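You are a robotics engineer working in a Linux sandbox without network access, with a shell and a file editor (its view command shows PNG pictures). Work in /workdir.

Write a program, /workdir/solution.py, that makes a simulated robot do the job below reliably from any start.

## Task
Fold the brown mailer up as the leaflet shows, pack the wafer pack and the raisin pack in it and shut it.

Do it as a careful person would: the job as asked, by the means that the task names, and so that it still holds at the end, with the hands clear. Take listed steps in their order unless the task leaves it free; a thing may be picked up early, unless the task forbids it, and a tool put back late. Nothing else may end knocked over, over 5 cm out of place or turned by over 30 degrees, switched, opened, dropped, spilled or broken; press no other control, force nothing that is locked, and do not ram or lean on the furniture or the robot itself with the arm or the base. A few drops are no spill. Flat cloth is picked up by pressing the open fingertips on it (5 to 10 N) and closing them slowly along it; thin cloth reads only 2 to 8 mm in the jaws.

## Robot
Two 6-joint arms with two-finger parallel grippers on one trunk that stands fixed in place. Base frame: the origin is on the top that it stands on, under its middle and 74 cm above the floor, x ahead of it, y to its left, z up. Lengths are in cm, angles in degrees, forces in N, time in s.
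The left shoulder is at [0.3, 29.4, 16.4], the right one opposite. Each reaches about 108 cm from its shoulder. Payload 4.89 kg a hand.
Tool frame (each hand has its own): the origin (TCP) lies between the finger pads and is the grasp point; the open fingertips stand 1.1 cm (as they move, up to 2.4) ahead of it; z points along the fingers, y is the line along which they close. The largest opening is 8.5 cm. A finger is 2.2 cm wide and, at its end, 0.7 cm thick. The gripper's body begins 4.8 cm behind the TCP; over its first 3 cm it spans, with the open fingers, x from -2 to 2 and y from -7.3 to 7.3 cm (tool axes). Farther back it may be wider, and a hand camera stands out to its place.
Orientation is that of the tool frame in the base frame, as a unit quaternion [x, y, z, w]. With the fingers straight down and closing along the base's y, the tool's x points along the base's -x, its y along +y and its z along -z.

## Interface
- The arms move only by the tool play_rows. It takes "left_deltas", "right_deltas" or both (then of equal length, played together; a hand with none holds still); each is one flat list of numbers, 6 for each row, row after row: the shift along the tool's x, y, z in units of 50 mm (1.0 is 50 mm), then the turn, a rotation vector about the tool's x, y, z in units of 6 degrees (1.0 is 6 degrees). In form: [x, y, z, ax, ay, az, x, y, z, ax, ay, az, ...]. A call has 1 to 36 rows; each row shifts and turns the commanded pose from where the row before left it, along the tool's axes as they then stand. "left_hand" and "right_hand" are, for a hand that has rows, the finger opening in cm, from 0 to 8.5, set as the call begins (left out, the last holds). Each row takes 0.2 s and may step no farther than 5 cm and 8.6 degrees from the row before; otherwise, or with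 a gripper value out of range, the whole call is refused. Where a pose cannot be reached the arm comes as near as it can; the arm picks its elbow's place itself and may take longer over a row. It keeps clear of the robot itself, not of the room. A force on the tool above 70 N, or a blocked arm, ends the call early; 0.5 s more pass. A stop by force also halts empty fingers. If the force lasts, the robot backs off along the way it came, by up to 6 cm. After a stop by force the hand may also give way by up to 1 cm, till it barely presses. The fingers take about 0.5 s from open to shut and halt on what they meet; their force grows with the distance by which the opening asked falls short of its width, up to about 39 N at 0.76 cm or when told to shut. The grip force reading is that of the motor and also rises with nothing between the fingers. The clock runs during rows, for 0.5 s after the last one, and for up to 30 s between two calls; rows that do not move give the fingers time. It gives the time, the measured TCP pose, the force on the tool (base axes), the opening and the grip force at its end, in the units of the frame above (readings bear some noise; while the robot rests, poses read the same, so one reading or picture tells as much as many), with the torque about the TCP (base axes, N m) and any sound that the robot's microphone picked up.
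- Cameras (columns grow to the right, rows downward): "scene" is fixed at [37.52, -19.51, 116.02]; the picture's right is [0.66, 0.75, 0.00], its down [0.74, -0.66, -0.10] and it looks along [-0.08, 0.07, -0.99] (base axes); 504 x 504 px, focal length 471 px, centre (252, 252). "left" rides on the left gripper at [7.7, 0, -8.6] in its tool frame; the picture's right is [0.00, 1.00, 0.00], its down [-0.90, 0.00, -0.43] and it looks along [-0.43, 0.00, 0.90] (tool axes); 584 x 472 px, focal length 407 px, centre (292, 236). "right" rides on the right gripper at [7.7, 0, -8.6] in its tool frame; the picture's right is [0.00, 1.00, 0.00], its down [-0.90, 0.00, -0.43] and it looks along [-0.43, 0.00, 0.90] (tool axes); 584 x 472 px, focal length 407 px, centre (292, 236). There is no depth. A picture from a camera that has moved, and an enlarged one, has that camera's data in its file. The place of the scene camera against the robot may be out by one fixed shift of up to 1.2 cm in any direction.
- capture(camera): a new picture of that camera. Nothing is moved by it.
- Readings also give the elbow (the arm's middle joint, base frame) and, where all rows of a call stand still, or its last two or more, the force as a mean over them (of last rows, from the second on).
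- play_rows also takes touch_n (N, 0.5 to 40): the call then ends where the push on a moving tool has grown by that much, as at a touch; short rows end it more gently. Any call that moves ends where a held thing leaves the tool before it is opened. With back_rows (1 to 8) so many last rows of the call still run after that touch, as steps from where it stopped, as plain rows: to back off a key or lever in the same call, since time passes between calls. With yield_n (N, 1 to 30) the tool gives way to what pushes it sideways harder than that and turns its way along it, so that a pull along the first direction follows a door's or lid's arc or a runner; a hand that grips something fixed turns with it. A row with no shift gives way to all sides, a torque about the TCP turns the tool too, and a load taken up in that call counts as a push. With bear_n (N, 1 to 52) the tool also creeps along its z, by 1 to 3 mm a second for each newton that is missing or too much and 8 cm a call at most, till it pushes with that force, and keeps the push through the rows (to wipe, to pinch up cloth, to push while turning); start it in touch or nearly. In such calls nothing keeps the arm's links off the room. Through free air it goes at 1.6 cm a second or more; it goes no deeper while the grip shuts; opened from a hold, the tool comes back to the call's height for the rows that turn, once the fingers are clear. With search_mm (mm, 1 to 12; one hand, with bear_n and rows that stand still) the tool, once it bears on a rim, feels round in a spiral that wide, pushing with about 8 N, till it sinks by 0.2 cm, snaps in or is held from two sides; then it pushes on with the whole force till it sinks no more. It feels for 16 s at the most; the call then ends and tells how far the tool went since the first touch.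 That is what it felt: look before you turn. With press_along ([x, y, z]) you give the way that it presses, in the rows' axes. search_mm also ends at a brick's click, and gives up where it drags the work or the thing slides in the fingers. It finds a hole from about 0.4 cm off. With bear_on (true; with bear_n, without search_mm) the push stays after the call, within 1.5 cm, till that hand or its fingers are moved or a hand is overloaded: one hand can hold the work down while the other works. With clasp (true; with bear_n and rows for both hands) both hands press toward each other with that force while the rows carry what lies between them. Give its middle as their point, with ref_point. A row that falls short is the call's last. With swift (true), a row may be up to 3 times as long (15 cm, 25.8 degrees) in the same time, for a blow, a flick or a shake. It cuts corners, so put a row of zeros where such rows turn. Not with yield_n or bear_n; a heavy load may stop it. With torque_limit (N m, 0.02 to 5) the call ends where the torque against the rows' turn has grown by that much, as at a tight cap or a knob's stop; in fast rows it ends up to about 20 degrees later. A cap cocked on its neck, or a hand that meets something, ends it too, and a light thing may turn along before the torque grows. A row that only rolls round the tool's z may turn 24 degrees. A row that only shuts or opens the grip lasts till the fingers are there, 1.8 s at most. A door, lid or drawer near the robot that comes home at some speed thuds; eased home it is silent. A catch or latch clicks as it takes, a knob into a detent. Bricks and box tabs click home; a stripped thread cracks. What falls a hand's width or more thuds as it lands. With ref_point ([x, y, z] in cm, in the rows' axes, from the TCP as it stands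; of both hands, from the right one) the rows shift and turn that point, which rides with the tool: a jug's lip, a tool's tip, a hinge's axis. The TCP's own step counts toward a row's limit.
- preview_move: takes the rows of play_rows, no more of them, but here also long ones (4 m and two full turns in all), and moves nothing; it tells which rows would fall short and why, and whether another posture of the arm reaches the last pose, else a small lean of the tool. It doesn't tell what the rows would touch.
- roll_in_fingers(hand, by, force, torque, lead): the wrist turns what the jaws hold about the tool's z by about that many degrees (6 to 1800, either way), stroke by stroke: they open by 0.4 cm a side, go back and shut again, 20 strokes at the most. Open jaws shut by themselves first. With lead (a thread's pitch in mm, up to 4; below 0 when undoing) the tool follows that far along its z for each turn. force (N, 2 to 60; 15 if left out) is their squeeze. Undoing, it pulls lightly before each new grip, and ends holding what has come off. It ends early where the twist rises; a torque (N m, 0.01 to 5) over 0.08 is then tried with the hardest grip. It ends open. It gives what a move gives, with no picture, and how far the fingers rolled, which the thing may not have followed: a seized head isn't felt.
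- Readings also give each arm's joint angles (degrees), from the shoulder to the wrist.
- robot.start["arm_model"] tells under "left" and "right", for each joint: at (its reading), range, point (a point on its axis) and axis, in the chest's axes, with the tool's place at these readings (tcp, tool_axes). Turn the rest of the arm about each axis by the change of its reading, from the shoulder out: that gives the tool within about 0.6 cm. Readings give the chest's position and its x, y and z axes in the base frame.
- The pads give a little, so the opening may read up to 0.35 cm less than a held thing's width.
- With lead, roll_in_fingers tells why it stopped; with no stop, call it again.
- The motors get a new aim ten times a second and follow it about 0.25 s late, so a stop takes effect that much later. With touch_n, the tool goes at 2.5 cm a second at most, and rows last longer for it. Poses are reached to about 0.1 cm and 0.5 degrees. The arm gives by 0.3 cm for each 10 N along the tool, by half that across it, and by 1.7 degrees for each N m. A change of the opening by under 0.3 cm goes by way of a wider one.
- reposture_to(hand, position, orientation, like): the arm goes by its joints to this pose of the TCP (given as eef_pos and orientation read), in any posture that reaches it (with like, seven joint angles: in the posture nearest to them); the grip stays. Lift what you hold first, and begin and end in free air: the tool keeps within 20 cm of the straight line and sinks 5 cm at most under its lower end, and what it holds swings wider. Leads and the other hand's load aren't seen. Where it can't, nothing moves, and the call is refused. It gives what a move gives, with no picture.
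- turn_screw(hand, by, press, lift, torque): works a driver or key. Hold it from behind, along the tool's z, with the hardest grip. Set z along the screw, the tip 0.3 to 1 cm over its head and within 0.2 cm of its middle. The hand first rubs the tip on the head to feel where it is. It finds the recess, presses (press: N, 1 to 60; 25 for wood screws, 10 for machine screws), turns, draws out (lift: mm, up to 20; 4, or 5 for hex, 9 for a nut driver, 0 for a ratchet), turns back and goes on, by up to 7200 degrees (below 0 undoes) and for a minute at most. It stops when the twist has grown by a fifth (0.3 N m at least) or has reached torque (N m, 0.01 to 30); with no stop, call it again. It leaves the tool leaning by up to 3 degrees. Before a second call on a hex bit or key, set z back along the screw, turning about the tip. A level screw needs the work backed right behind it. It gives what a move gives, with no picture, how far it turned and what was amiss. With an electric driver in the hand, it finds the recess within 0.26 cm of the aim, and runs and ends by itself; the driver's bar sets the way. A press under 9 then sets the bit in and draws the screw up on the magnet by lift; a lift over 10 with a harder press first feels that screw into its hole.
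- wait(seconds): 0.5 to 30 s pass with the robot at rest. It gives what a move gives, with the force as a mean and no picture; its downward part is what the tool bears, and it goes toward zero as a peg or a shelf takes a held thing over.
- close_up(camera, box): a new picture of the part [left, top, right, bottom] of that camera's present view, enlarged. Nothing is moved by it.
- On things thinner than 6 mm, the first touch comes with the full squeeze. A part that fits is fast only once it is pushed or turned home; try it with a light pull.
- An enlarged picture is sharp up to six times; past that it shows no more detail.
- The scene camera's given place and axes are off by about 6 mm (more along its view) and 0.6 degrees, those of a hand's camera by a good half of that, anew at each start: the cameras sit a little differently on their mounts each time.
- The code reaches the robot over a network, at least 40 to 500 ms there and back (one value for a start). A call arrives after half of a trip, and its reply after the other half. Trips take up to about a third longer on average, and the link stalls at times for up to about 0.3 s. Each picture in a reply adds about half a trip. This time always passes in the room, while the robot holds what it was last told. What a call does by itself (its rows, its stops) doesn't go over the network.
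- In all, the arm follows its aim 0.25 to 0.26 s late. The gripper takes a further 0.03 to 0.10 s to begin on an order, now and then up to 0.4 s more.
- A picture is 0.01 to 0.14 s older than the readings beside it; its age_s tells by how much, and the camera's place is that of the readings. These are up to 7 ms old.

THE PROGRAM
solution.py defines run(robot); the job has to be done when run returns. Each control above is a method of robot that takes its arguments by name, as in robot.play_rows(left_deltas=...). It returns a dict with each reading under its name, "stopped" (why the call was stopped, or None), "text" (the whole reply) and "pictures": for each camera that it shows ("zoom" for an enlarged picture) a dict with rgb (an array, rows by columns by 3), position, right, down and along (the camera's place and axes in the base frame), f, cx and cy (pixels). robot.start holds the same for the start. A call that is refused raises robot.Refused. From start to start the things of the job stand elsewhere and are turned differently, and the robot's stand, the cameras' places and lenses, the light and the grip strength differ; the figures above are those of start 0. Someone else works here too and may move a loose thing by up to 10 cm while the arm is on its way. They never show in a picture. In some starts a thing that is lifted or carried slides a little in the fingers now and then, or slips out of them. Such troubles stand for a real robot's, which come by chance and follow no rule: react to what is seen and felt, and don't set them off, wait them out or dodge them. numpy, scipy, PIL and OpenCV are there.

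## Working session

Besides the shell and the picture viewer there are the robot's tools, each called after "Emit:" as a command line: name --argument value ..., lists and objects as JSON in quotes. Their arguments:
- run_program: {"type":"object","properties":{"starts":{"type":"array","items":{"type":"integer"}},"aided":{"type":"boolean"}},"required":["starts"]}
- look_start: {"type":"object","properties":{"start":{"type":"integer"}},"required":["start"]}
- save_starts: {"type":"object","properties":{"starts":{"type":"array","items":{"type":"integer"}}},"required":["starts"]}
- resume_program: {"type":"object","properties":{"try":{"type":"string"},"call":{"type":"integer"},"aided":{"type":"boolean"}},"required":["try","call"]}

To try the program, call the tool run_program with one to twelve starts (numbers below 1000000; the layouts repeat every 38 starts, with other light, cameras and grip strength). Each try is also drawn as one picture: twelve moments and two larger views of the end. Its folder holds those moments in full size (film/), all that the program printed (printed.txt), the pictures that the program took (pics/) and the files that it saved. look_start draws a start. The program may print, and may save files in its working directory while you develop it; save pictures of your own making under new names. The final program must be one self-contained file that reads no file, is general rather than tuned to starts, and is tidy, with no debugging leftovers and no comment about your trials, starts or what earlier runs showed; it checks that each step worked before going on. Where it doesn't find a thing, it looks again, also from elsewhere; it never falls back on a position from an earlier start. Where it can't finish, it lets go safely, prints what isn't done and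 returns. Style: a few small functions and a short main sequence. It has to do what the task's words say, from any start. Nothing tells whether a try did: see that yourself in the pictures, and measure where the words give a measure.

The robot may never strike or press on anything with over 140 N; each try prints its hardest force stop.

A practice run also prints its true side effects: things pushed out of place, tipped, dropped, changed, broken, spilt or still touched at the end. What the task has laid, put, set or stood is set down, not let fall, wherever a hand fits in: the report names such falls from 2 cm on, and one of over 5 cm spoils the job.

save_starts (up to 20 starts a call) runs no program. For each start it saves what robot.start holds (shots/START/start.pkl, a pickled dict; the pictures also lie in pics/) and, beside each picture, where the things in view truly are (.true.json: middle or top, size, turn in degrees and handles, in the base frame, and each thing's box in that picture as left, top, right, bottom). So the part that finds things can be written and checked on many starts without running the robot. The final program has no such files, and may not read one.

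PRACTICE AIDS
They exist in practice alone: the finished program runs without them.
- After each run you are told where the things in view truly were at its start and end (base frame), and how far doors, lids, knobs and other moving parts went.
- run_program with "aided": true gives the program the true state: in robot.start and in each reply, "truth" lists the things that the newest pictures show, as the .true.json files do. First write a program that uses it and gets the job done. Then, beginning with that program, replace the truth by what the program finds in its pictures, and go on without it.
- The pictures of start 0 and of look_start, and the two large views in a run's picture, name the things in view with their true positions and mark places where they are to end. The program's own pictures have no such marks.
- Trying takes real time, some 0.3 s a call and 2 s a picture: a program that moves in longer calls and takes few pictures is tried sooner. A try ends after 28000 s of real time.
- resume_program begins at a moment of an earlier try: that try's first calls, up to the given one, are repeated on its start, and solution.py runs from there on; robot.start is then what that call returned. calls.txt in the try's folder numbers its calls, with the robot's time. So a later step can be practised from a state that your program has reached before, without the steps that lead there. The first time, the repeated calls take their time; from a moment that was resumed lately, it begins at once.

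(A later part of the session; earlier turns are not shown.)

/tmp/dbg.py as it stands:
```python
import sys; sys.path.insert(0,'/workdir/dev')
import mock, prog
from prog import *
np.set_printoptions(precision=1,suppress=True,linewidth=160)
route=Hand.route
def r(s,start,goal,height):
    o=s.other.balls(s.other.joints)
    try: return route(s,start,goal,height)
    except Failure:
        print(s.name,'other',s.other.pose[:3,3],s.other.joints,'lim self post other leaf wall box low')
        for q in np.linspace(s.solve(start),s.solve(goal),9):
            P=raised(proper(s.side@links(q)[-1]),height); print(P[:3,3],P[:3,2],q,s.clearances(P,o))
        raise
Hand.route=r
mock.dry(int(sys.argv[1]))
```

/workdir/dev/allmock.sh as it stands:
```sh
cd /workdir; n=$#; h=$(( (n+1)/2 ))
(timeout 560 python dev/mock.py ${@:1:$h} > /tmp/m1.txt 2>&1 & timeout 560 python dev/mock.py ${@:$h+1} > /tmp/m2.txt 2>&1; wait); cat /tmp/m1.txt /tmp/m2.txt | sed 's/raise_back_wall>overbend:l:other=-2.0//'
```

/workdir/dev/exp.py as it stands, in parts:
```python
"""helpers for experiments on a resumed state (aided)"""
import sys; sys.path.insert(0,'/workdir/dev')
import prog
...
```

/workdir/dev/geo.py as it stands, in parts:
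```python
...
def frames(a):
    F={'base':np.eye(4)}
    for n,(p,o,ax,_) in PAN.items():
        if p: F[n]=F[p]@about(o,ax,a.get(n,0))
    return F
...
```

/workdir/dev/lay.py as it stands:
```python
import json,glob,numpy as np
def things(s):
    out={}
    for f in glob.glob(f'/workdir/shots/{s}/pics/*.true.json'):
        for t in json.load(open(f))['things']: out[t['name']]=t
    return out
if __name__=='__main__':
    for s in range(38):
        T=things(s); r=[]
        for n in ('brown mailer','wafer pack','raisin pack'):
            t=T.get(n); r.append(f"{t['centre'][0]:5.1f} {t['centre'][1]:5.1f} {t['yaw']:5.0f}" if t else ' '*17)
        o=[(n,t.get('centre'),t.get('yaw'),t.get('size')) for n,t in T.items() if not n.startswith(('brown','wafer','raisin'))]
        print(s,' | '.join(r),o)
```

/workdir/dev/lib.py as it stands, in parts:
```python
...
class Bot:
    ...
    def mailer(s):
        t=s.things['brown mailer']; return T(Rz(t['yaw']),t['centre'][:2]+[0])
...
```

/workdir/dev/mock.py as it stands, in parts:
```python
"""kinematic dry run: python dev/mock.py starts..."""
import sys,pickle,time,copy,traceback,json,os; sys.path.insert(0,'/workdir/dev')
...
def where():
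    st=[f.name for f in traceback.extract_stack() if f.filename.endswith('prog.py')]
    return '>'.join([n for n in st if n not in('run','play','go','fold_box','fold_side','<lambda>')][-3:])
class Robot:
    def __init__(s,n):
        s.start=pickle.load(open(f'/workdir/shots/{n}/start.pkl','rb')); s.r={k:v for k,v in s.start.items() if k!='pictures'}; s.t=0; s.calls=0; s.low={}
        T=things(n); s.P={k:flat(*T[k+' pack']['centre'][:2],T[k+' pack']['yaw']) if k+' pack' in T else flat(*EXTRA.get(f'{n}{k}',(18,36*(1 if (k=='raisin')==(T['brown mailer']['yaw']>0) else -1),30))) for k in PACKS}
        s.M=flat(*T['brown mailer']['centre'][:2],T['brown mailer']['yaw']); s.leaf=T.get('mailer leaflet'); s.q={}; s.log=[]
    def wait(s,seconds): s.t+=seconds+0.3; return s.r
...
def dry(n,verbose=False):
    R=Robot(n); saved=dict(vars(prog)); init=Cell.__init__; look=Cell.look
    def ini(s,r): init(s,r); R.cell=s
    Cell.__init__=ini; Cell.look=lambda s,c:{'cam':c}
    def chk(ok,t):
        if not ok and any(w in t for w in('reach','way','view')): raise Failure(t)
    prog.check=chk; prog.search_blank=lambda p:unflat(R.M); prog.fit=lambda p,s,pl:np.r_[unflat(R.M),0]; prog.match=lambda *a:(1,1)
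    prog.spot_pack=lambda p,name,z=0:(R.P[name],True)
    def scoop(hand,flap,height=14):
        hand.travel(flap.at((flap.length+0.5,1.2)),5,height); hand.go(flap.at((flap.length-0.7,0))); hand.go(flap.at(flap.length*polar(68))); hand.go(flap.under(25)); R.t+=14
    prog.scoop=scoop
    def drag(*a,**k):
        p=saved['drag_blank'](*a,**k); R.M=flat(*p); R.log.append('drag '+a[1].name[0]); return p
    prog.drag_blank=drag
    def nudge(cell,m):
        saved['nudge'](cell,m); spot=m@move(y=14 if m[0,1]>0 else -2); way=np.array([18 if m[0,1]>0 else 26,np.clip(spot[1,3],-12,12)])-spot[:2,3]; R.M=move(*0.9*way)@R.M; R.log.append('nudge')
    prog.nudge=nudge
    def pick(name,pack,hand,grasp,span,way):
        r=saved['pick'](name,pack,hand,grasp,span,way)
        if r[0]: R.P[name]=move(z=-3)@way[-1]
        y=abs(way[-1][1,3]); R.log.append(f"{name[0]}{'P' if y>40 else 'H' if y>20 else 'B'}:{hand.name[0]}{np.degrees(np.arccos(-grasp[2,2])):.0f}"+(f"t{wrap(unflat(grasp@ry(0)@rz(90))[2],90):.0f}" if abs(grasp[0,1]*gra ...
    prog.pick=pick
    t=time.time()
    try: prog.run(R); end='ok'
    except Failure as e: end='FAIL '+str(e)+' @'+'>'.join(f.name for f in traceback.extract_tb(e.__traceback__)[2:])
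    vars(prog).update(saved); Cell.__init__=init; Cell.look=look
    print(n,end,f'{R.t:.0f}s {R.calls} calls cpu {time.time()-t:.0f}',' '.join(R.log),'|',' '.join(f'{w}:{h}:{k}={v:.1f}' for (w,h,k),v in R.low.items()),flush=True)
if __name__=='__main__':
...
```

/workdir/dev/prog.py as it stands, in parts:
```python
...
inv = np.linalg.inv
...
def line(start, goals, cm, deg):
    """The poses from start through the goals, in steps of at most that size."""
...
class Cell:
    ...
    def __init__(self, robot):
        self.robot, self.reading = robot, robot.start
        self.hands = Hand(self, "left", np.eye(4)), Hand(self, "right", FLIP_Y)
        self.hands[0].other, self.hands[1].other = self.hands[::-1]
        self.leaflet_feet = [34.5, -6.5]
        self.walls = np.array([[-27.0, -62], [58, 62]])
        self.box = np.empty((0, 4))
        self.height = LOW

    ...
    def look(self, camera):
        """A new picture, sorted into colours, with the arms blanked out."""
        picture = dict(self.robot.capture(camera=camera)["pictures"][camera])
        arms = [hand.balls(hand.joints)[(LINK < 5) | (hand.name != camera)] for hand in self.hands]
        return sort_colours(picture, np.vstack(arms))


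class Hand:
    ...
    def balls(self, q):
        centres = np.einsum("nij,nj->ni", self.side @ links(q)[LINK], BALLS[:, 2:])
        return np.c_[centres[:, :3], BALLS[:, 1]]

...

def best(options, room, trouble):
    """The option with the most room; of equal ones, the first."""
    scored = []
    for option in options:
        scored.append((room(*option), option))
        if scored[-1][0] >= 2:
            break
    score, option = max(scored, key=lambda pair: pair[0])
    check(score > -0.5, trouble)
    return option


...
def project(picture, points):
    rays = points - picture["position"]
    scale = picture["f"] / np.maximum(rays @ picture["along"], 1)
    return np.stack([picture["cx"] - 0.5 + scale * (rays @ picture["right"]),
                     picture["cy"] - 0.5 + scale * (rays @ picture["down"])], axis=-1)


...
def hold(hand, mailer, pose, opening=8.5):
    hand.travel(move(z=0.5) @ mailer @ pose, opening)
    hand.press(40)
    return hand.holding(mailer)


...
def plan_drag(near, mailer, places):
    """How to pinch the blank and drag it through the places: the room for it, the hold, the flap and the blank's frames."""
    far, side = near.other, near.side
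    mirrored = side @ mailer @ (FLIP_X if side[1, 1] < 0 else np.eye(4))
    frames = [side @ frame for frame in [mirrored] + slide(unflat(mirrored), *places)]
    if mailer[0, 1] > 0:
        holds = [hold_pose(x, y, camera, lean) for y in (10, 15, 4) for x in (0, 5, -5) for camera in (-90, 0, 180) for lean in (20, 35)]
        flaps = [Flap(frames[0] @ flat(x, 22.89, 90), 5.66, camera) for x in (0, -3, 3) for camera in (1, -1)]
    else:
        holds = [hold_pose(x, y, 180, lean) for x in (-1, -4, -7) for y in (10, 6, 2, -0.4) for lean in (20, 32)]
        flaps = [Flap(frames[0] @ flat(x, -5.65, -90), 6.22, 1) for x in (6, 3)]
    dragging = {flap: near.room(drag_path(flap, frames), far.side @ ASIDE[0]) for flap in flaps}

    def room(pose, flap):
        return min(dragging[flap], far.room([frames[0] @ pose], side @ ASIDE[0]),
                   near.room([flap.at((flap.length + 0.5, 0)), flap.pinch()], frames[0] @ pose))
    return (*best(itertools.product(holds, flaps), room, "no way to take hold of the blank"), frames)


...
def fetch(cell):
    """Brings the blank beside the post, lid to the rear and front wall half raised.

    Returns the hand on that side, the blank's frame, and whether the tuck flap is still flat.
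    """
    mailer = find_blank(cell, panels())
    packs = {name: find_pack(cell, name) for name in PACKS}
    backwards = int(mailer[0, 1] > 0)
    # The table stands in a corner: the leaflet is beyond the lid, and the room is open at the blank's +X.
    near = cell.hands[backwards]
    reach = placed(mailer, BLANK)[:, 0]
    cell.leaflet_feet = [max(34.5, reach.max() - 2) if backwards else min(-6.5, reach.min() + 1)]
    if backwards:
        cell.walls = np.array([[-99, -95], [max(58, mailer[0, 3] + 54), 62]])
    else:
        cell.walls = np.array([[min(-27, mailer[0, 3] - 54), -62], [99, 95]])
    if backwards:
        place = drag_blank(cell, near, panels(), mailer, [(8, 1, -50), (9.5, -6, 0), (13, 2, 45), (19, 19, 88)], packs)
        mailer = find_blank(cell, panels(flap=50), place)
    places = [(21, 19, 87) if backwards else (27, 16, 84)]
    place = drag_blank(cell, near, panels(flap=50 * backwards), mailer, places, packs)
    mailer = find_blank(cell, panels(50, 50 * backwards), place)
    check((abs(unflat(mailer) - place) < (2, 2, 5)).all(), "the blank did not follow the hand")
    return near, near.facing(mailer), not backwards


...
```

Emit:
resume_program --try "runs/076_start12" --call 64 --aided true

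```text
start 12: the program ran to its end; ended at 205 s after 29 calls; force stops 0; side effects: mailer is still touched; picture: runs/078_start12/film.png
truly, at the start (base frame, cm): brown mailer middle [17.0, 4.3, 0.2], turned 89.0 degrees; wafer pack middle [26.9, -27.5, 0.9], turned 26.0 degrees; brown mailer inside top [16.6, 4.3, 0.3], turned 89.0 degrees; raisin pack middle [17.8, 36.5, 0.9], turned 130.0 degrees; brown mailer left front ear middle [25.5, -7.3, 0.2], turned to -0.0 degrees (shut 90.0, open 0.0)
truly, at the end (base frame, cm): brown mailer middle [15.5, 3.1, 0.2], turned 103.0 degrees; wafer pack middle [28.0, -45.4, 0.9], turned 0.0 degrees; brown mailer inside top [15.1, 3.1, 0.3], turned 103.0 degrees; raisin pack middle [28.1, 45.8, 0.9], turned -90.0 degrees; brown mailer front wall middle [23.8, 5.0, 1.4], turned to 24.4 degrees (shut 90.0, open 0.0); brown mailer right front ear middle [21.1, 16.2, 1.4], turned to -0.0 degrees (shut 90.0, open 0.0); brown mailer left outer wall middle [18.3, -9.0, 0.2], turned to 0.6 degrees (shut 90.0, open 0.0); brown mailer left front ear middle [26.2, -6.2, 1.4], turned to 0.0 degrees (shut 90.0, open 0.0); brown mailer back wall middle [6.9, 1.2, 0.2], turned to 0.0 degrees (shut 90.0, open 0.0); brown mailer left wall top middle [19.0, -12.4, 0.2], turned to 0.0 degrees (shut 90.0, open 0.0); brown mailer right outer wall middle [12.7, 15.3, 0.2], turned to 0.2 degrees (shut 90.0, open 0.0); brown mailer left back ear middle [9.6, -10.0, 0.2], turned to 0.7 degrees (shut 90.0, open 0.0); brown mailer right wall top middle [12.0, 18.7, 0.2], turned to -0.2 degrees (shut 90.0, open 0.0); brown mailer left inner wall middle [19.8, -15.8, 0.2], turned to -0.0 degrees (shut 90.0, open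 0.0); brown mailer right inner wall middle [11.2, 22.1, 0.2], turned to -0.2 degrees (shut 90.0, open 0.0); brown mailer right back ear middle [4.5, 12.4, 0.2], turned to 0.1 degrees (shut 90.0, open 0.0)
truly, parts that move: brown mailer left front ear turns from 90 (shut) to 0 (open) degrees: -0 at the start, -0 to -0 on the way, 0 at the end; brown mailer left outer wall turns from 90 (shut) to 0 (open) degrees: 0 at the start, 0 to 0.8 on the way, 0.6 at the end; brown mailer front wall turns from 90 (shut) to 0 (open) degrees: 0 at the start, 0 to 53.1 on the way, 24.4 at the end; brown mailer back wall turns from 90 (shut) to 0 (open) degrees: 0 at the start, 0 to 0.2 on the way, 0 at the end; brown mailer left back ear turns from 90 (shut) to 0 (open) degrees: 0 at the start, 0 to 0.7 on the way, 0.7 at the end; brown mailer left inner wall turns from 90 (shut) to 0 (open) degrees: -0 at the start, -0 to -0 on the way, -0 at the end; brown mailer right outer wall turns from 90 (shut) to 0 (open) degrees: 0 at the start, 0 to 0.6 on the way, 0.2 at the end; brown mailer right front ear turns from 90 (shut) to 0 (open) degrees: 0 at the start, 0 to 0 on the way, -0 at the end
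[1-1] 144s  M(17.0,4.3,0.2,89) W(28.0,-45.4,0.9,0) R(28.1,45.8,0.9,-90)
[2-27] 199s scoop M(16.2,3.8,0.2,96) fw=20
FAILED Failure('the jaws missed a flap') @ go:7>take:706>check:21
[28-29] 205s take M(15.5,3.1,0.2,103) fw=24
```

```bash
cd /workdir && cat runs/078_start12/log.txt | cut -c1-200
```

```text
1  wait   | M(17.0,4.3,0.2,89) W(28.0,-45.4,0.9,0) R(28.1,45.8,0.9,-90) 
2 land>travel   l:27.2,10.4,13.8 F-0,-0,0 o5.03 | 
3 land>travel   l:27.0,10.0,3.4 F0,-0,-0 o5.03 | 
4 scoop>land   l:27.0,10.1,3.0 F0,0,0 o5.03 | 
5 scoop>land   l:27.0,10.1,2.4 F0,1,0 o5.03 | !! touch 7
    = land 6.72,0.05 
6 scoop>bear_on_edge   l:27.0,10.0,2.4 F-1,1,3 o5.03 | 
7 scoop>bear_on_edge   l:26.5,10.1,2.4 F9,2,-0 o5.09 | M(16.9,4.3,0.2,90) 
8 scoop>bear_on_edge   l:26.3,10.2,2.4 F15,5,1 o5.2 | 
9 scoop   l:22.6,10.2,7.8 F0,0,-0 o5.01 | M(16.7,4.2,0.2,91) fw=2 
10 scoop   l:27.3,10.2,5.0 F-0,0,-0 o5.01 | 
11 scoop   l:26.1,10.1,2.6 F-1,-1,-0 o6.99 | 
12 scoop>bear_on_edge   l:26.1,10.1,2.1 F-0,-0,0 o6.99 | 
13 scoop>bear_on_edge   l:25.3,10.2,2.0 F1,0,3 o7.04 | 
14 scoop>bear_on_edge   l:25.1,10.1,2.0 F12,1,-0 o7.16 | 
15 scoop>bear_on_edge   l:25.0,10.1,1.9 F14,3,0 o7.22 | 
16 scoop>bear_on_edge   l:25.0,10.1,1.9 F14,3,2 o7.22 | 
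17 scoop   l:21.5,10.2,7.2 F-0,0,-0 o7.0 | M(16.4,3.9,0.2,94) fw=19 
18 scoop   l:26.2,10.0,4.4 F-0,-1,-0 o7.0 | 
19 scoop   l:26.1,10.0,2.5 F-0,0,0 o7.0 | 
20 scoop>bear_on_edge   l:26.1,10.1,2.0 F-1,-1,3 o7.0 | 
21 scoop>bear_on_edge   l:25.3,10.1,2.0 F-1,-0,4 o7.05 | 
22 scoop>bear_on_edge   l:24.8,10.2,2.0 F2,0,3 o7.05 | 
23 scoop>bear_on_edge   l:24.3,10.1,2.0 F1,1,4 o7.05 | 
24 scoop>bear_on_edge   l:24.2,10.1,2.0 F2,-0,3 o7.05 | 
25 scoop   l:21.8,10.2,6.8 F15,0,-9 o7.11 | M(16.2,3.8,0.2,96) fw=53 
26 scoop   l:26.2,10.0,4.5 F0,-0,-0 o7.0 | fw=23 
27 scoop   l:25.8,10.1,2.8 F-1,0,2 o5.05 | fw=20 
28 take   l:22.6,10.1,6.2 F-1,0,-0 o4.98 | M(15.5,3.1,0.2,103) fw=24 
29 take>grip   l:22.6,10.1,6.2 F0,1,-1 o0.02 | 
```

```bash
cd /workdir && python - <<'E'
s=open('dev/prog.py').read()
s=s.replace('''def best(options, room, trouble):
    """The option with the most room; of equal ones, the first."""''','''def best(options, room, trouble, enough=2):
    """The first option with enough room, or else the one with the most."""''').replace("if scored[-1][0] >= 2:","if scored[-1][0] >= enough:")
s=s.replace('''    return (*best(itertools.product(holds, flaps), room, "no way to take hold of the blank"), frames)''','''    in_line = sorted(itertools.product(holds, flaps), key=lambda pair: abs((inv(pair[1].crease) @ frames[0] @ pair[0])[1, 3]) // 2)
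    return (*best(in_line, room, "no way to take hold of the blank", 0.8), frames)''')
open('dev/prog.py','w').write(s)
m=open('dev/mock.py').read()
m=m.replace("    prog.drag_blank=drag\n","""    prog.drag_blank=drag
    def plan(near,mailer,places):
        r=saved['plan_drag'](near,mailer,places); t=r[0]@[0,0,1.1,1]; R.log.append(f"hold({t[0]:.0f},{t[1]:.0f})@{(inv(r[2][0])@r[1].crease)[0,3]:.0f}"); return r
    prog.plan_drag=plan
""")
m=m.replace("    print(n,end,","    print(n,end,f'x{R.ext[0]:.0f}..{R.ext[1]:.0f}',").replace("s.q={}; s.log=[]","s.q={}; s.log=[]; s.ext=[0,0]").replace("            q0=q\n","            q0=q; B=hand.balls(q); s.ext=[min(s.ext[0],(B[:,0]-B[:,3]).min()),max(s.ext[1],(B[:,0]+B[:,3]).max())]\n")
open('dev/mock.py','w').write(m)
E
time bash dev/allmock.sh 0 1 2 4 5 6 7 9 10 11 12 13 14 15 16 19 20 21 23 24 25 26 28 29 30 31 32 34
```

```text
0 ok x-29..61 677s 254 calls cpu 8 rP:l30 hold(-1,6)@6 drag l wB:r12 rB:l8 | 
1 ok x-29..61 681s 263 calls cpu 7 wP:r55 rP:l30 hold(-1,6)@3 drag l wB:r15 rB:l8 | 
2 ok x-29..62 725s 283 calls cpu 7 wP:r42 rP:r15 hold(-1,6)@3 drag l wB:r15 rH:l15 rB:r0 | 
4 ok x-29..62 689s 265 calls cpu 8 rP:l30 hold(-1,10)@3 drag l wH:r15t20 wB:r15 rB:l8 | 
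5 ok x-27..69 684s 265 calls cpu 7 wP:r15 rP:l30 hold(-1,10)@3 drag l wB:r15 rB:l8 | 
6 ok x-29..59 676s 263 calls cpu 6 wP:r15 rP:l30 hold(-1,2)@6 drag l wB:r15 rB:l8 | 
7 ok x-27..68 722s 283 calls cpu 7 wP:l15 rP:l15 hold(-1,10)@3 drag l wB:r15 rH:l15 rB:r0 | 
9 ok x-29..62 732s 285 calls cpu 8 wP:r42 rP:r15 hold(-1,10)@3 drag l wB:r15 rH:l15 rB:r0 | 
10 ok x-29..62 721s 283 calls cpu 8 wP:l15 rP:l15 hold(-1,10)@3 drag l wB:r15 rH:l15 rB:r0 | 
11 ok x-27..59 668s 256 calls cpu 6 rP:l30 hold(-1,10)@3 drag l wB:l12 rB:l8 |  move_pack>deliver>carry:l:low=-0.7
12 ok x-29..60 683s 263 calls cpu 5 wP:r15 rP:l42 hold(-1,2)@6 drag l wB:r15 rB:l8 | 
13 ok x-29..62 699s 269 calls cpu 5 wP:l15 rP:r30 hold(-1,10)@3 drag l wB:r15 rB:l8 | 
14 ok x-29..68 726s 283 calls cpu 6 wP:r30 rP:r15 hold(-1,-0)@6 drag l wB:r15 rH:l15 rB:r0 | 
15 ok x-29..59 684s 263 calls cpu 6 wP:r15 rP:l42 hold(-1,-0)@6 drag l wB:r15 rB:l8 | 
16 ok x-29..71 687s 263 calls cpu 7 wP:r30 rP:l30 hold(-1,6)@3 drag l wB:r15 rB:l8 | 
19 ok x-29..68 708s 279 calls cpu 8 wP:r42 rP:l15 hold(-1,6)@3 drag l wB:r15 rH:l15 rB:r0 | 
20 ok x-29..71 706s 279 calls cpu 8 wP:r15 rP:l15 hold(-1,6)@3 drag l wB:r15 rH:l15 rB:r0 | 
21 ok x-29..59 688s 265 calls cpu 7 wP:r30t20 rP:l30 hold(-1,6)@6 drag l wB:r15 rB:l8 | 
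23 ok x-29..63 665s 255 calls cpu 9 rP:r30 hold(-1,-0)@6 drag l wB:r30 rB:l8 | 
24 ok x-27..62 730s 285 calls cpu 7 wP:r42 rP:r15 hold(-1,10)@3 drag l wB:r15 rH:l15 rB:r0 | 
25 ok x-29..67 723s 283 calls cpu 6 wP:l15 rP:l15 hold(-1,10)@3 drag l wB:r15 rH:l15 rB:r0 | 
26 ok x-29..61 684s 263 calls cpu 7 wP:r15 rP:l42 hold(-1,10)@3 drag l wB:r15 rB:l8 | 
28 ok x-29..62 692s 267 calls cpu 7 wP:l15 rP:l30 hold(-1,10)@3 drag l wB:r15 rB:l8 | 
29 ok x-29..59 686s 263 calls cpu 6 wP:r30 rP:l42 hold(-1,10)@3 drag l wB:r15 rB:l8 | 
30 ok x-29..62 698s 267 calls cpu 5 wP:l15 rP:l42 hold(-1,2)@6 drag l wB:r15 rB:l8 | 
31 ok x-29..73 728s 285 calls cpu 5 wP:r15 rP:r15 hold(-1,10)@3 drag l wB:r15 rH:l15 rB:r0 | 
32 FAIL no clear way for the right arm @pack_box>put_in>move_pack>pick>pick>travel>route x-27..67 556s 201 calls cpu 14 rP:l55 hold(-1,6)@6 drag l | 
34 ok x-29..59 757s 292 calls cpu 8 rP:l15 nudge hold(-1,-0)@6 drag l wH:r42t38 wB:l15 rH:l15 rB:r0 | 
real	1m46.717s
user	3m5.193s
sys	0m13.501s
```

```bash
cd /workdir && sed -i 's/for x in (-1, -4, -7) for y in (10, 6, 2, -0.4) for lean/for x in (-1, -4, -7) for y in (2, -0.4, 5.5) for lean/' dev/prog.py && time bash dev/allmock.sh 3 8 17 18 27 33 35 36 37 22; python dev/top.py 3 8 17 18 27 33 35 36 37 22 34 32
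```

```text
3 FAIL no clear way for the left arm @fetch>drag>drag_blank>make_way>travel>route x-24..52 131s 47 calls cpu 15 rP:r42 nudge hold(-0,10)@-0 | 
8 ok x-33..62 812s 306 calls cpu 16 rP:l15 nudge hold(-0,10)@0 drag r hold(-1,6)@3 drag r wB:l30 rH:r15 rB:l0 | drag_blank>hold>travel:l:other=-2.5 raise_back_wall>overbend:r:other=-2.0 hold>travel:r:self=-1.3 hold>press:r:self=-1.1 fold_ears>travel:l:post=-3.2 fold_ears:l:post=-3.3 fold_ears>travel:l:leaf=-1.0 take_over>rest>travel:r:self=-1.3 fold_ears>travel:r:leaf=-1.1
17 FAIL the blank is out of reach @fetch>drag>drag_blank>nudge>nudge>best>chk x-27..52 78s 34 calls cpu 3 wP:l15 rP:r42 | 
18 FAIL no clear way for the left arm @fetch>drag>drag_blank>make_way>travel>route x-25..57 148s 51 calls cpu 19 rP:l15 nudge hold(5,10)@-0 | drag_blank>hold>travel:l:wall=-2.4
27 FAIL the blank could not be brought within reach @fetch>drag>drag_blank x-32..52 241s 88 calls cpu 11 rP:r15 hold(0,4)@0 drag r nudge nudge nudge nudge nudge | drag_blank>hold>travel:l:wall=-1.5 drag_blank>make_way>travel:l:wall=-1.5 drag_blank>nudge>travel:l:other=-0.7
33 FAIL no clear way for the left arm @fetch>drag>drag_blank>make_way>travel>route x-24..52 95s 35 calls cpu 16 rP:r15 hold(-5,15)@0 | 
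35 FAIL the blank could not be brought within reach @fetch>drag>drag_blank x-29..58 245s 89 calls cpu 11 rP:r15 hold(-0,4)@0 drag r nudge nudge nudge nudge nudge | drag_blank>hold>travel:l:wall=-1.6 drag_blank>make_way>travel:l:wall=-1.6 drag_blank>nudge>travel:l:other=-0.7
36 ok x-29..63 782s 297 calls cpu 11 wP:r30 rP:r30 nudge hold(5,10)@0 drag r hold(-1,6)@3 drag r wB:l15 rB:r8 | drag_blank>hold>travel:l:other=-2.5 raise_back_wall>overbend:r:other=-2.0 hold>travel:r:self=-1.3 hold>press:r:self=-1.1 fold_ears>travel:l:post=-3.2 fold_ears:l:post=-3.3 take_over>rest>travel:r:self=-1.3
37 FAIL the blank could not be brought within reach @fetch>drag>drag_blank x-29..52 251s 99 calls cpu 8 wP:l15 rP:r42 hold(5,10)@-0 drag r nudge nudge nudge nudge nudge | drag_blank>nudge>travel:l:other=-0.7
22 FAIL the blank could not be brought within reach @fetch>drag>drag_blank x-24..52 152s 63 calls cpu 3 rP:l15 nudge nudge nudge nudge nudge | 
real	1m5.371s
user	1m42.665s
sys	0m12.125s
```

View /tmp/a.png

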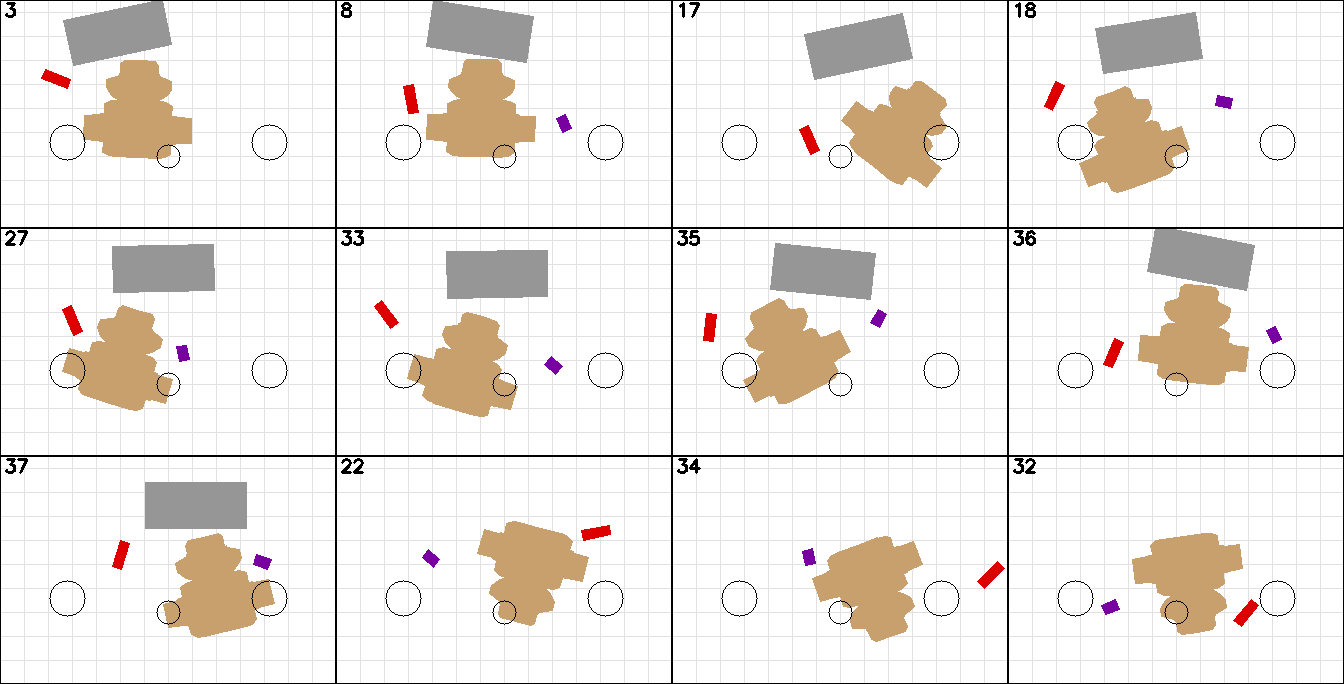

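```bash
cd /workdir && cat > /tmp/rect.py <<'E'
import sys,pickle; sys.path.insert(0,'/workdir/dev')
from prog import *
K=2.6; ims=[]
for s in sys.argv[1:]:
    st=pickle.load(open(f'/workdir/shots/{s}/start.pkl','rb')); p=st['pictures']['scene']
    xs=np.arange(85,-50,-1/K); ys=np.arange(95,-95,-1/K)
    X,Y=np.meshgrid(xs,ys,indexing='ij'); G=np.stack([X,Y,0*X],-1)
    im=cv2.remap(np.ascontiguousarray(p['rgb'][:,:,::-1]),project(p,G).astype(np.float32),None,cv2.INTER_LINEAR)
    im=np.clip(im*(200/np.percentile(im,90)),0,255).astype(np.uint8)
    for x in range(-40,90,10):
        r=int((85-x)*K); 
        for c in range(0,im.shape[1],40): cv2.line(im,(c,r),(c+4,r),(0,0,255))
        cv2.putText(im,str(x),(2,r+4),0,0.35,(0,255,255))
    cv2.putText(im,s,(im.shape[1]-40,20),0,0.7,(0,255,0),2); ims.append(im)
while len(ims)%3: ims.append(ims[0]*0)
cv2.imwrite('/tmp/a.png',np.vstack([np.hstack(ims[i:i+3]) for i in range(0,len(ims),3)]))
E
python /tmp/rect.py 3 8 17 18 27 33 35 36 37 12 5 11
```

```text
(no output)
```

View /tmp/a.png

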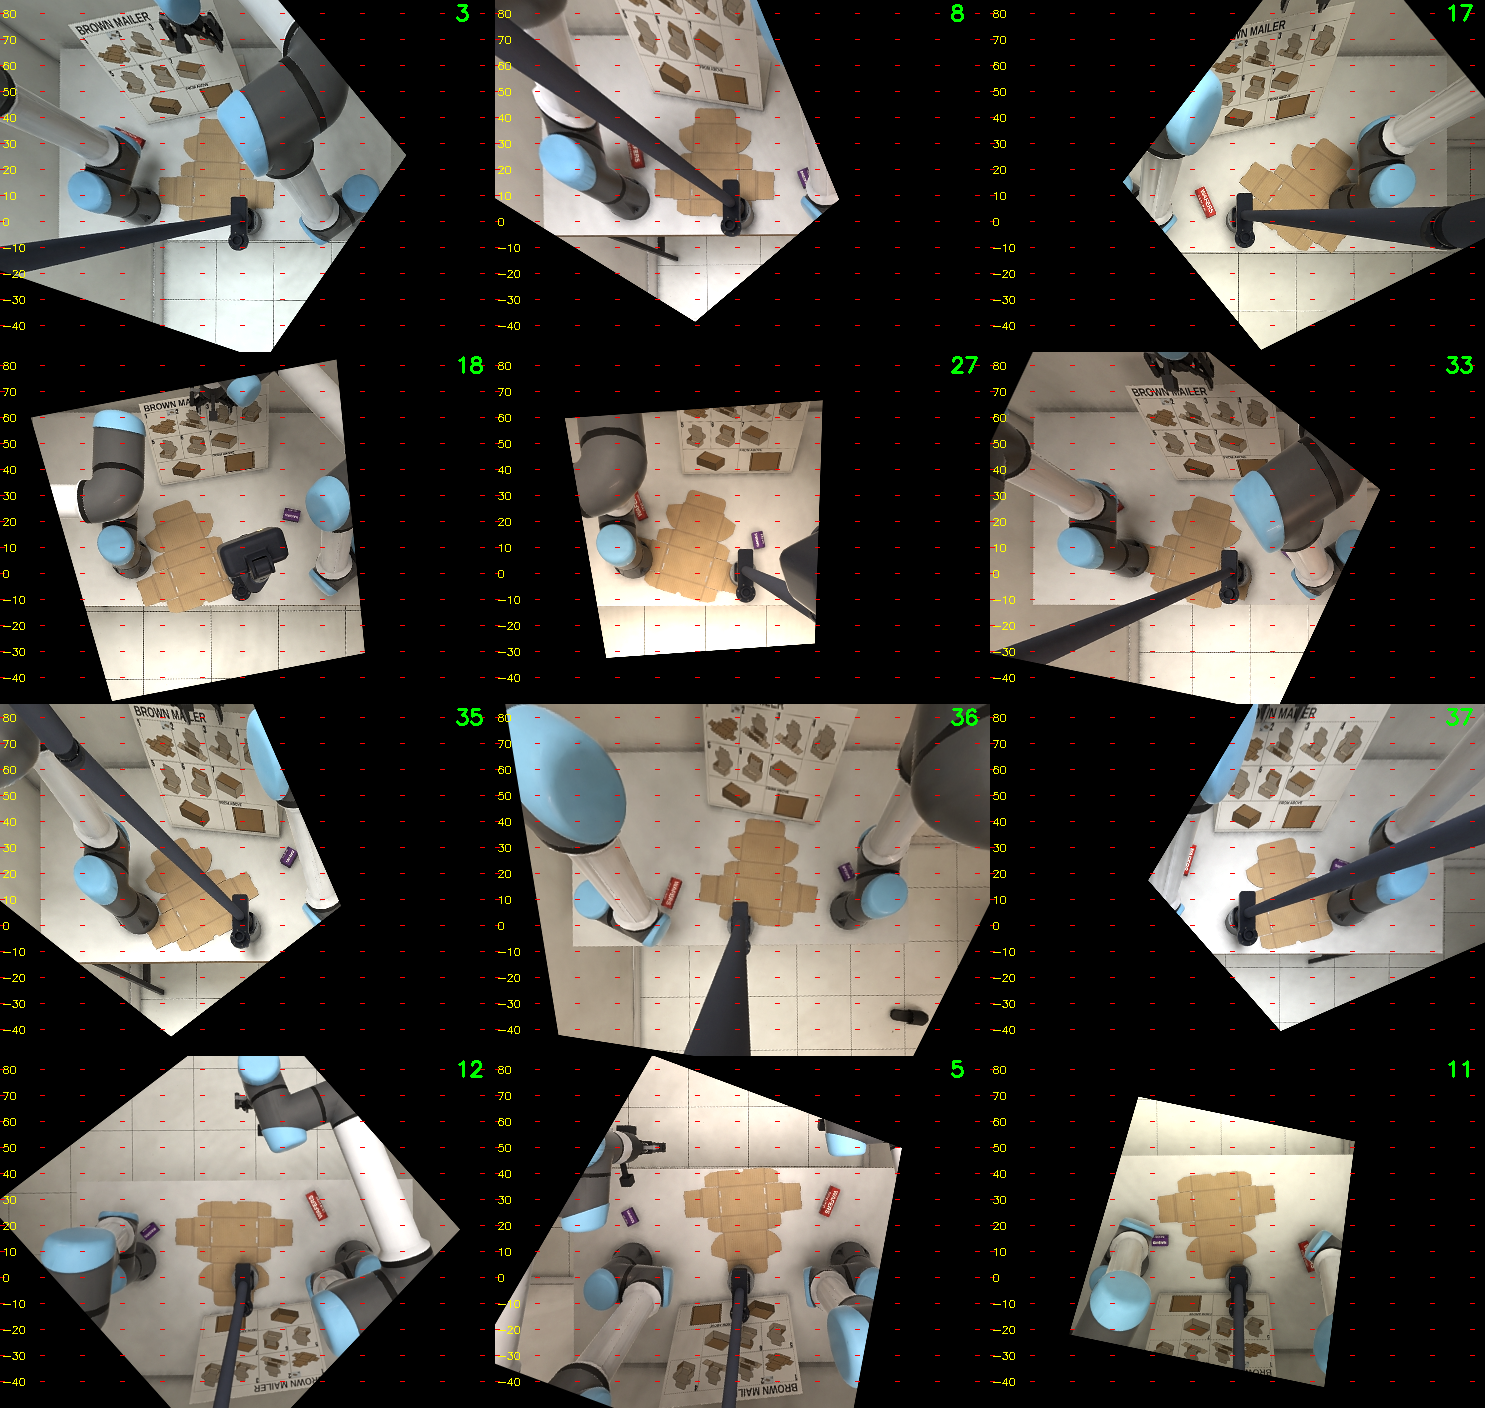

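```bash
cd /workdir && python - <<'E'
s=open('dev/prog.py').read()
s=s.replace("[[-27.0, -62], [58, 62]]","[[-28, -62], [60.5, 62]]").replace("max(58, mailer[0, 3] + 54)","max(60.5, mailer[0, 3] + 53)").replace("min(-27, mailer[0, 3] - 54)","min(-28, mailer[0, 3] - 53)")
open('dev/prog.py','w').write(s)
E
grep -E "bw=|fw=|lid=" runs/076_start5/log.txt | cut -c1-170 | sed -n 18,60p; python /tmp/dbg.py 33;  python /tmp/dbg.py 3
```

```text
92 make_way>travel   r:34.1,-36.0,34.4 F0,0,0 o8.52 | M(29.0,-0.5,0.2,94) fw=54 
95 back_off>grip   l:36.7,20.9,5.0 F-1,1,0 o4.01 | M(26.9,16.0,0.2,84) fw=46 
121 raise_back_wall>take   l:3.9,15.2,5.6 F-2,0,1 o5.06 | tf=56 lid=3 
122 take>grip   l:4.1,15.1,5.7 F6,0,1 o0.31 | tf=88 lid=0 
123 raise_back_wall   l:26.4,13.0,22.1 F-2,-9,3 o0.26 | tf=-19 bw=102 lid=8 
125 raise_back_wall   l:14.1,14.4,21.3 F2,2,-2 o0.32 | tf=23 bw=62 lid=4 
126 back_off>grip   l:14.0,14.3,21.3 F-0,-1,-0 o5.08 | tf=8 lid=2 
127 raise_back_wall>back_off   l:14.3,14.6,28.5 F-0,1,-0 o5.03 | bw=50 tf=6 
130 raise_back_wall   l:16.9,12.0,6.9 F-1,1,0 o0.0 | bw=92 lid=4 
131 raise_back_wall>overbend   l:23.2,11.3,5.9 F-7,-3,9 o0.0 | bw=136 lbe=-3 lid=-14 tf=2 
132 raise_back_wall>overbend   l:24.0,11.2,5.0 F-11,-2,12 o0.0 | bw=147 lbe=-28 lid=-32 
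133 raise_back_wall>overbend   l:24.1,11.3,4.8 F-11,-2,15 o0.0 | bw=150 lbe=-39 lid=-36 
134 raise_back_wall>overbend   l:24.3,11.2,4.6 F-10,-2,19 o0.0 | lbe=-50 bw=153 lid=-40 
136 raise_back_wall>overbend   l:18.5,11.9,6.7 F0,0,-1 o0.0 | bw=109 lbe=-26 lid=-14 
137 raise_back_wall   l:2.3,13.5,28.3 F0,1,1 o0.0 | bw=86 
144 raise_front_wall>overbend   l:30.3,13.5,6.0 F4,1,1 o0.0 | fw=135 
145 raise_front_wall>overbend   l:29.6,13.6,5.3 F7,-2,16 o0.0 | fw=145 lfe=-17 rfe=-17 
146 raise_front_wall>overbend   l:29.4,13.6,5.0 F5,-1,20 o0.0 | fw=149 lfe=-28 rfe=-28 
147 raise_front_wall>overbend   l:29.3,13.6,4.7 F4,2,26 o0.0 | fw=153 lfe=-40 rfe=-40 
148 raise_front_wall>overbend   l:29.1,13.7,4.3 F2,-2,18 o0.0 | fw=158 lfe=-58 rfe=-58 
149 raise_front_wall>overbend wait   | fw=161 lfe=-72 rfe=-72 
150 raise_front_wall>overbend   l:35.9,13.0,6.8 F0,0,0 o0.0 | fw=94 lfe=-36 rfe=-36 
162 fold_side>fold_ears   r:23.6,9.2,4.3 F1,0,-0 o0.01 | lbe=159 bw=81 
168 fold_side>fold_ears   r:29.7,8.6,5.4 F-0,-1,0 o0.01 | lfe=152 fw=81 
201 fold_side>seat_tabs   r:25.3,7.4,3.4 F-4,0,28 o1.07 | fw=82 bw=82 
211 rest>travel   l:29.5,24.4,27.9 F0,-0,0 o0.0 | M(27.4,16.1,0.2,85) lid=-16 
248 fold_side>roll_side   l:28.1,-7.0,6.1 F-1,-0,5 o1.18 | rwt=46 riw=126 fw=84 
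250 fold_side>seat_tabs   l:25.9,-7.1,5.2 F2,-2,0 o2.04 | M(27.0,-15.9,0.2,90) bw=84 
274 fold_wing   l:25.2,4.3,11.8 F1,0,0 o5.06 | rlw=138 lid=-20 
275 fold_wing   l:25.3,4.2,12.0 F2,0,1 o3.02 | rlw=144 lid=-25 
276 fold_wing   l:25.3,4.3,12.0 F-0,-0,0 o1.53 | rlw=159 lid=-22 
277 fold_wing   l:25.3,4.3,12.0 F-1,0,-0 o0.71 | rlw=172 lid=-18 
280 fold_tuck_flap>travel   l:18.9,7.6,29.1 F0,0,0 o7.05 | M(27.1,-7.0,0.2,50) lid=-20 
285 fold_tuck_flap   l:24.3,1.2,16.7 F-1,-2,4 o0.29 | tf=110 lid=-18 
303 fold_wing   r:25.1,-4.2,11.8 F2,-0,0 o5.07 | llw=140 lid=-20 
304 fold_wing   r:25.1,-4.1,11.9 F1,-1,0 o3.04 | llw=148 lid=-24 
305 fold_wing   r:25.2,-4.2,11.9 F-0,1,-1 o1.51 | llw=160 lid=-23 
306 fold_wing   r:25.2,-4.2,11.9 F-0,-0,0 o0.77 | llw=172 lid=-19 
360 shut   l:16.4,10.4,18.3 F0,1,3 o3.11 | tf=102 lid=-16 
361 shut   l:20.5,8.5,19.1 F0,0,5 o3.11 | lid=5 
362 shut   l:23.9,6.9,17.9 F0,-2,3 o3.21 | lid=24 
363 shut   l:26.7,5.6,15.7 F-0,1,3 o3.37 | lid=42 
364 shut   l:28.7,4.7,12.8 F2,-1,3 o3.85 | tf=96 lid=60 
left other [22.8 10.9  5.7] [ 58.4  20.5 111.8 132.3  90.  -14.6] lim self post other leaf wall box low
[13.2  8.6 14. ] [ 0.5 -0.2 -0.8] [ 75.2 -14.9 148.6 154.1 119.2  52.8] [13.4  6.2  3.8 -1.8 23.8  4.7 23.  98.  97. ]
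[18.8  9.2 15.8] [ 0.5 -0.1 -0.9] [ 63.8 -17.1 143.9 144.6 115.5  33. ] [18.1  8.9  4.  -5.9 19.5  4.5 26.2 98.  97. ]
[24.1 11.2 17.9] [ 0.4  0.  -0.9] [ 52.4 -19.4 139.2 135.1 111.9  13.2] [ 22.8  11.4   8.2 -10.1  15.7   5.   29.7  98.   97. ]
[28.8 14.4 20.4] [ 0.4  0.1 -0.9] [ 41.  -21.6 134.5 125.6 108.2  -6.7] [27.5 13.8 14.2 -9.9 12.7  6.3 33.4 98.  97. ]
[32.3 18.6 23.2] [ 0.3  0.1 -1. ] [ 29.7 -23.8 129.8 116.1 104.6 -26.5] [32.2 16.  16.  -5.  10.8  8.3 37.3 98.  97. ]
[34.6 23.2 26.2] [ 0.2  0.1 -1. ] [ 18.3 -26.1 125.1 106.6 100.9 -46.3] [36.9 17.9 14.8  0.3 10.1 11.2 41.3 98.  97. ]
[35.6 28.  29.4] [ 0.1  0.1 -1. ] [  6.9 -28.3 120.4  97.1  97.3 -66.1] [41.6 19.7 14.4  6.3 10.4 14.6 45.3 98.  97. ]
[35.3 32.4 32.7] [ 0.   0.1 -1. ] [ -4.4 -30.6 115.6  87.6  93.6 -86. ] [46.4 20.3 15.   6.  11.5 13.4 49.3 98.  97. ]
[34. 36. 36.] [ 0.  0. -1.] [ -15.8  -32.8  110.9   78.1   90.  -105.8] [51.1 19.8 15.3  4.7 13.8 10.6 53.2 98.  97. ]
33 FAIL no clear way for the left arm @fetch>drag>drag_blank>make_way>travel>r>route x-24..52 95s 35 calls cpu 15 rP:r15 hold(-5,15)@0 | 
left other [27.6 11.7  5.7] [ 54.7  23.1 107.7 130.8  90.  -33.3] lim self post other leaf wall box low
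[14.4 12.2 14. ] [ 0.3 -0.  -0.9] [ 62.8 -23.7 144.9 131.3 107.4  59.3] [17.1  8.4  5.4  0.5 26.   0.6 27.8 98.  97. ]
[19.  13.1 16.3] [ 0.3  0.  -1. ] [ 53.  -24.8 140.7 124.7 105.2  38.6] [21.3 10.7  8.4 -2.4 22.9  1.9 30.7 98.  97. ]
[23.3 14.9 18.9] [ 0.2  0.1 -1. ] [ 43.2 -26.  136.4 118.  103.   18. ] [25.6 12.4 13.2 -6.  20.2  3.7 33.8 98.  97. ]
[27.1 17.6 21.5] [ 0.2  0.1 -1. ] [ 33.3 -27.1 132.2 111.4 100.9  -2.6] [29.8 13.8 16.6 -7.2 18.   6.1 36.9 98.  97. ]
[30.2 20.9 24.3] [ 0.1  0.1 -1. ] [ 23.5 -28.3 127.9 104.7  98.7 -23.3] [34.1 16.  15.2 -5.6 16.5  9.  40.2 98.  97. ]
[32.4 24.6 27.2] [ 0.1  0.1 -1. ] [ 13.7 -29.4 123.7  98.   96.5 -43.9] [38.3 18.3 14.5 -1.  15.7 12.2 43.4 98.  97. ]
[33.8 28.5 30.1] [ 0.   0.1 -1. ] [  3.8 -30.5 119.4  91.4  94.3 -64.5] [42.6 19.  14.5  4.6 15.3 15.5 46.7 98.  97. ]
[34.3 32.4 33.1] [ 0.  0. -1.] [ -6.  -31.7 115.2  84.7  92.2 -85.2] [46.8 19.6 15.1  9.1 15.7 13.  50.  98.  97. ]
[34. 36. 36.] [ 0.  0. -1.] [ -15.8  -32.8  110.9   78.1   90.  -105.8] [51.1 19.8 15.3  7.6 17.1 10.6 53.2 98.  97. ]
3 FAIL no clear way for the left arm @fetch>drag>drag_blank>make_way>travel>r>route x-24..52 131s 47 calls cpu 14 rP:r42 nudge hold(-0,10)@-0 | 
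```

```bash
cd /workdir && cat > /tmp/ext.py <<'E'
import sys; sys.path.insert(0,'/workdir/dev')
import mock, prog
from prog import *
E={}
pr=mock.Robot.play_rows
def f(s,**k):
    r=pr(s,**k); h='left' if 'left_deltas' in k else 'right'; hand=s.cell.hands[h=='right']; old=s.cell.reading; s.cell.reading=r
    B=hand.balls(hand.joints); s.cell.reading=old; w=mock.where()+':'+h[0]
    e=E.setdefault(w,[0,0,0]); e[:]=max(e[0],(abs(B[:,1])+B[:,3]).max()),min(e[1],(B[:,0]-B[:,3]).min()),max(e[2],(B[:,0]+B[:,3]).max()); return r
mock.Robot.play_rows=f
mock.dry(int(sys.argv[1]))
for w,e in E.items():
    if e[0]>60 or e[2]>56: print(w,np.round(e))
E
python /tmp/ext.py 0; python /tmp/ext.py 36
```

```text
0 ok x-29..61 678s 254 calls cpu 7 rP:l30 hold(-1,2)@6 drag l wB:r12 rB:l8 | raise_back_wall>overbend:l:other=-2.0
move_pack>pick>travel:l [ 62. -19.  37.]
fetch>drag_blank:l [ 48. -11.  56.]
drag_blank>back_off>grip:l [48. -3. 56.]
fetch>drag_blank>back_off:l [48. -3. 59.]
raise_back_wall>travel:l [ 70. -18.  14.]
raise_back_wall:l [ 70. -26.  33.]
raise_back_wall>take:l [ 61. -20.  17.]
raise_back_wall>take>grip:l [ 61. -20.  17.]
raise_back_wall>back_off>grip:l [ 62. -26.  22.]
raise_back_wall>back_off:l [ 63. -27.  22.]
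fold_tuck_flap>travel:l [ 64. -24.  24.]
fold_tuck_flap:l [ 58. -20.  57.]
shut>travel:r [ 60. -25.  26.]
shut>travel:l [ 71. -23.  16.]
shut:l [ 64. -22.  45.]
36 ok x-29..63 782s 297 calls cpu 13 wP:r30 rP:r30 nudge hold(5,10)@0 drag r hold(-1,6)@3 drag r wB:l15 rB:r8 | drag_blank>hold>travel:l:other=-2.5 raise_back_wall>overbend:r:other=-2.0 hold>travel:r:self=-1.3 hold>press:r:self=-1.1 fold_ears>travel:l:post=-3.2 fold_ears:l:post=-3.3 take_over>rest>travel:r:self=-1.3
move_pack>lay>carry:r [ 63. -14.  51.]
lay>back_off>grip:r [ 63. -14.  51.]
move_pack>lay>back_off:r [ 66. -13.  53.]
fetch>drag_blank:r [ 68. -24.  50.]
drag_blank>back_off>grip:r [ 68. -17.  50.]
fetch>drag_blank>back_off:r [ 73. -18.  53.]
raise_back_wall>travel:r [ 70. -18.  12.]
raise_back_wall>take:r [ 64. -18.  14.]
raise_back_wall>take>grip:r [ 64. -18.  14.]
raise_back_wall:r [ 70. -28.  27.]
raise_back_wall>back_off>grip:r [ 68. -28.  18.]
raise_back_wall>back_off:r [ 68. -28.  18.]
fold_ears>travel:l [ 60. -22.  48.]
fold_ears>travel:r [ 61. -26.  49.]
fold_tuck_flap>travel:r [ 67. -24.  20.]
fold_tuck_flap:r [ 60. -20.  52.]
fold_tuck_flap>grip:r [ 60. -20.  40.]
shut>travel:l [ 62. -26.  23.]
shut>travel:r [ 72. -21.  15.]
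shut:r [ 66. -21.  42.]
```

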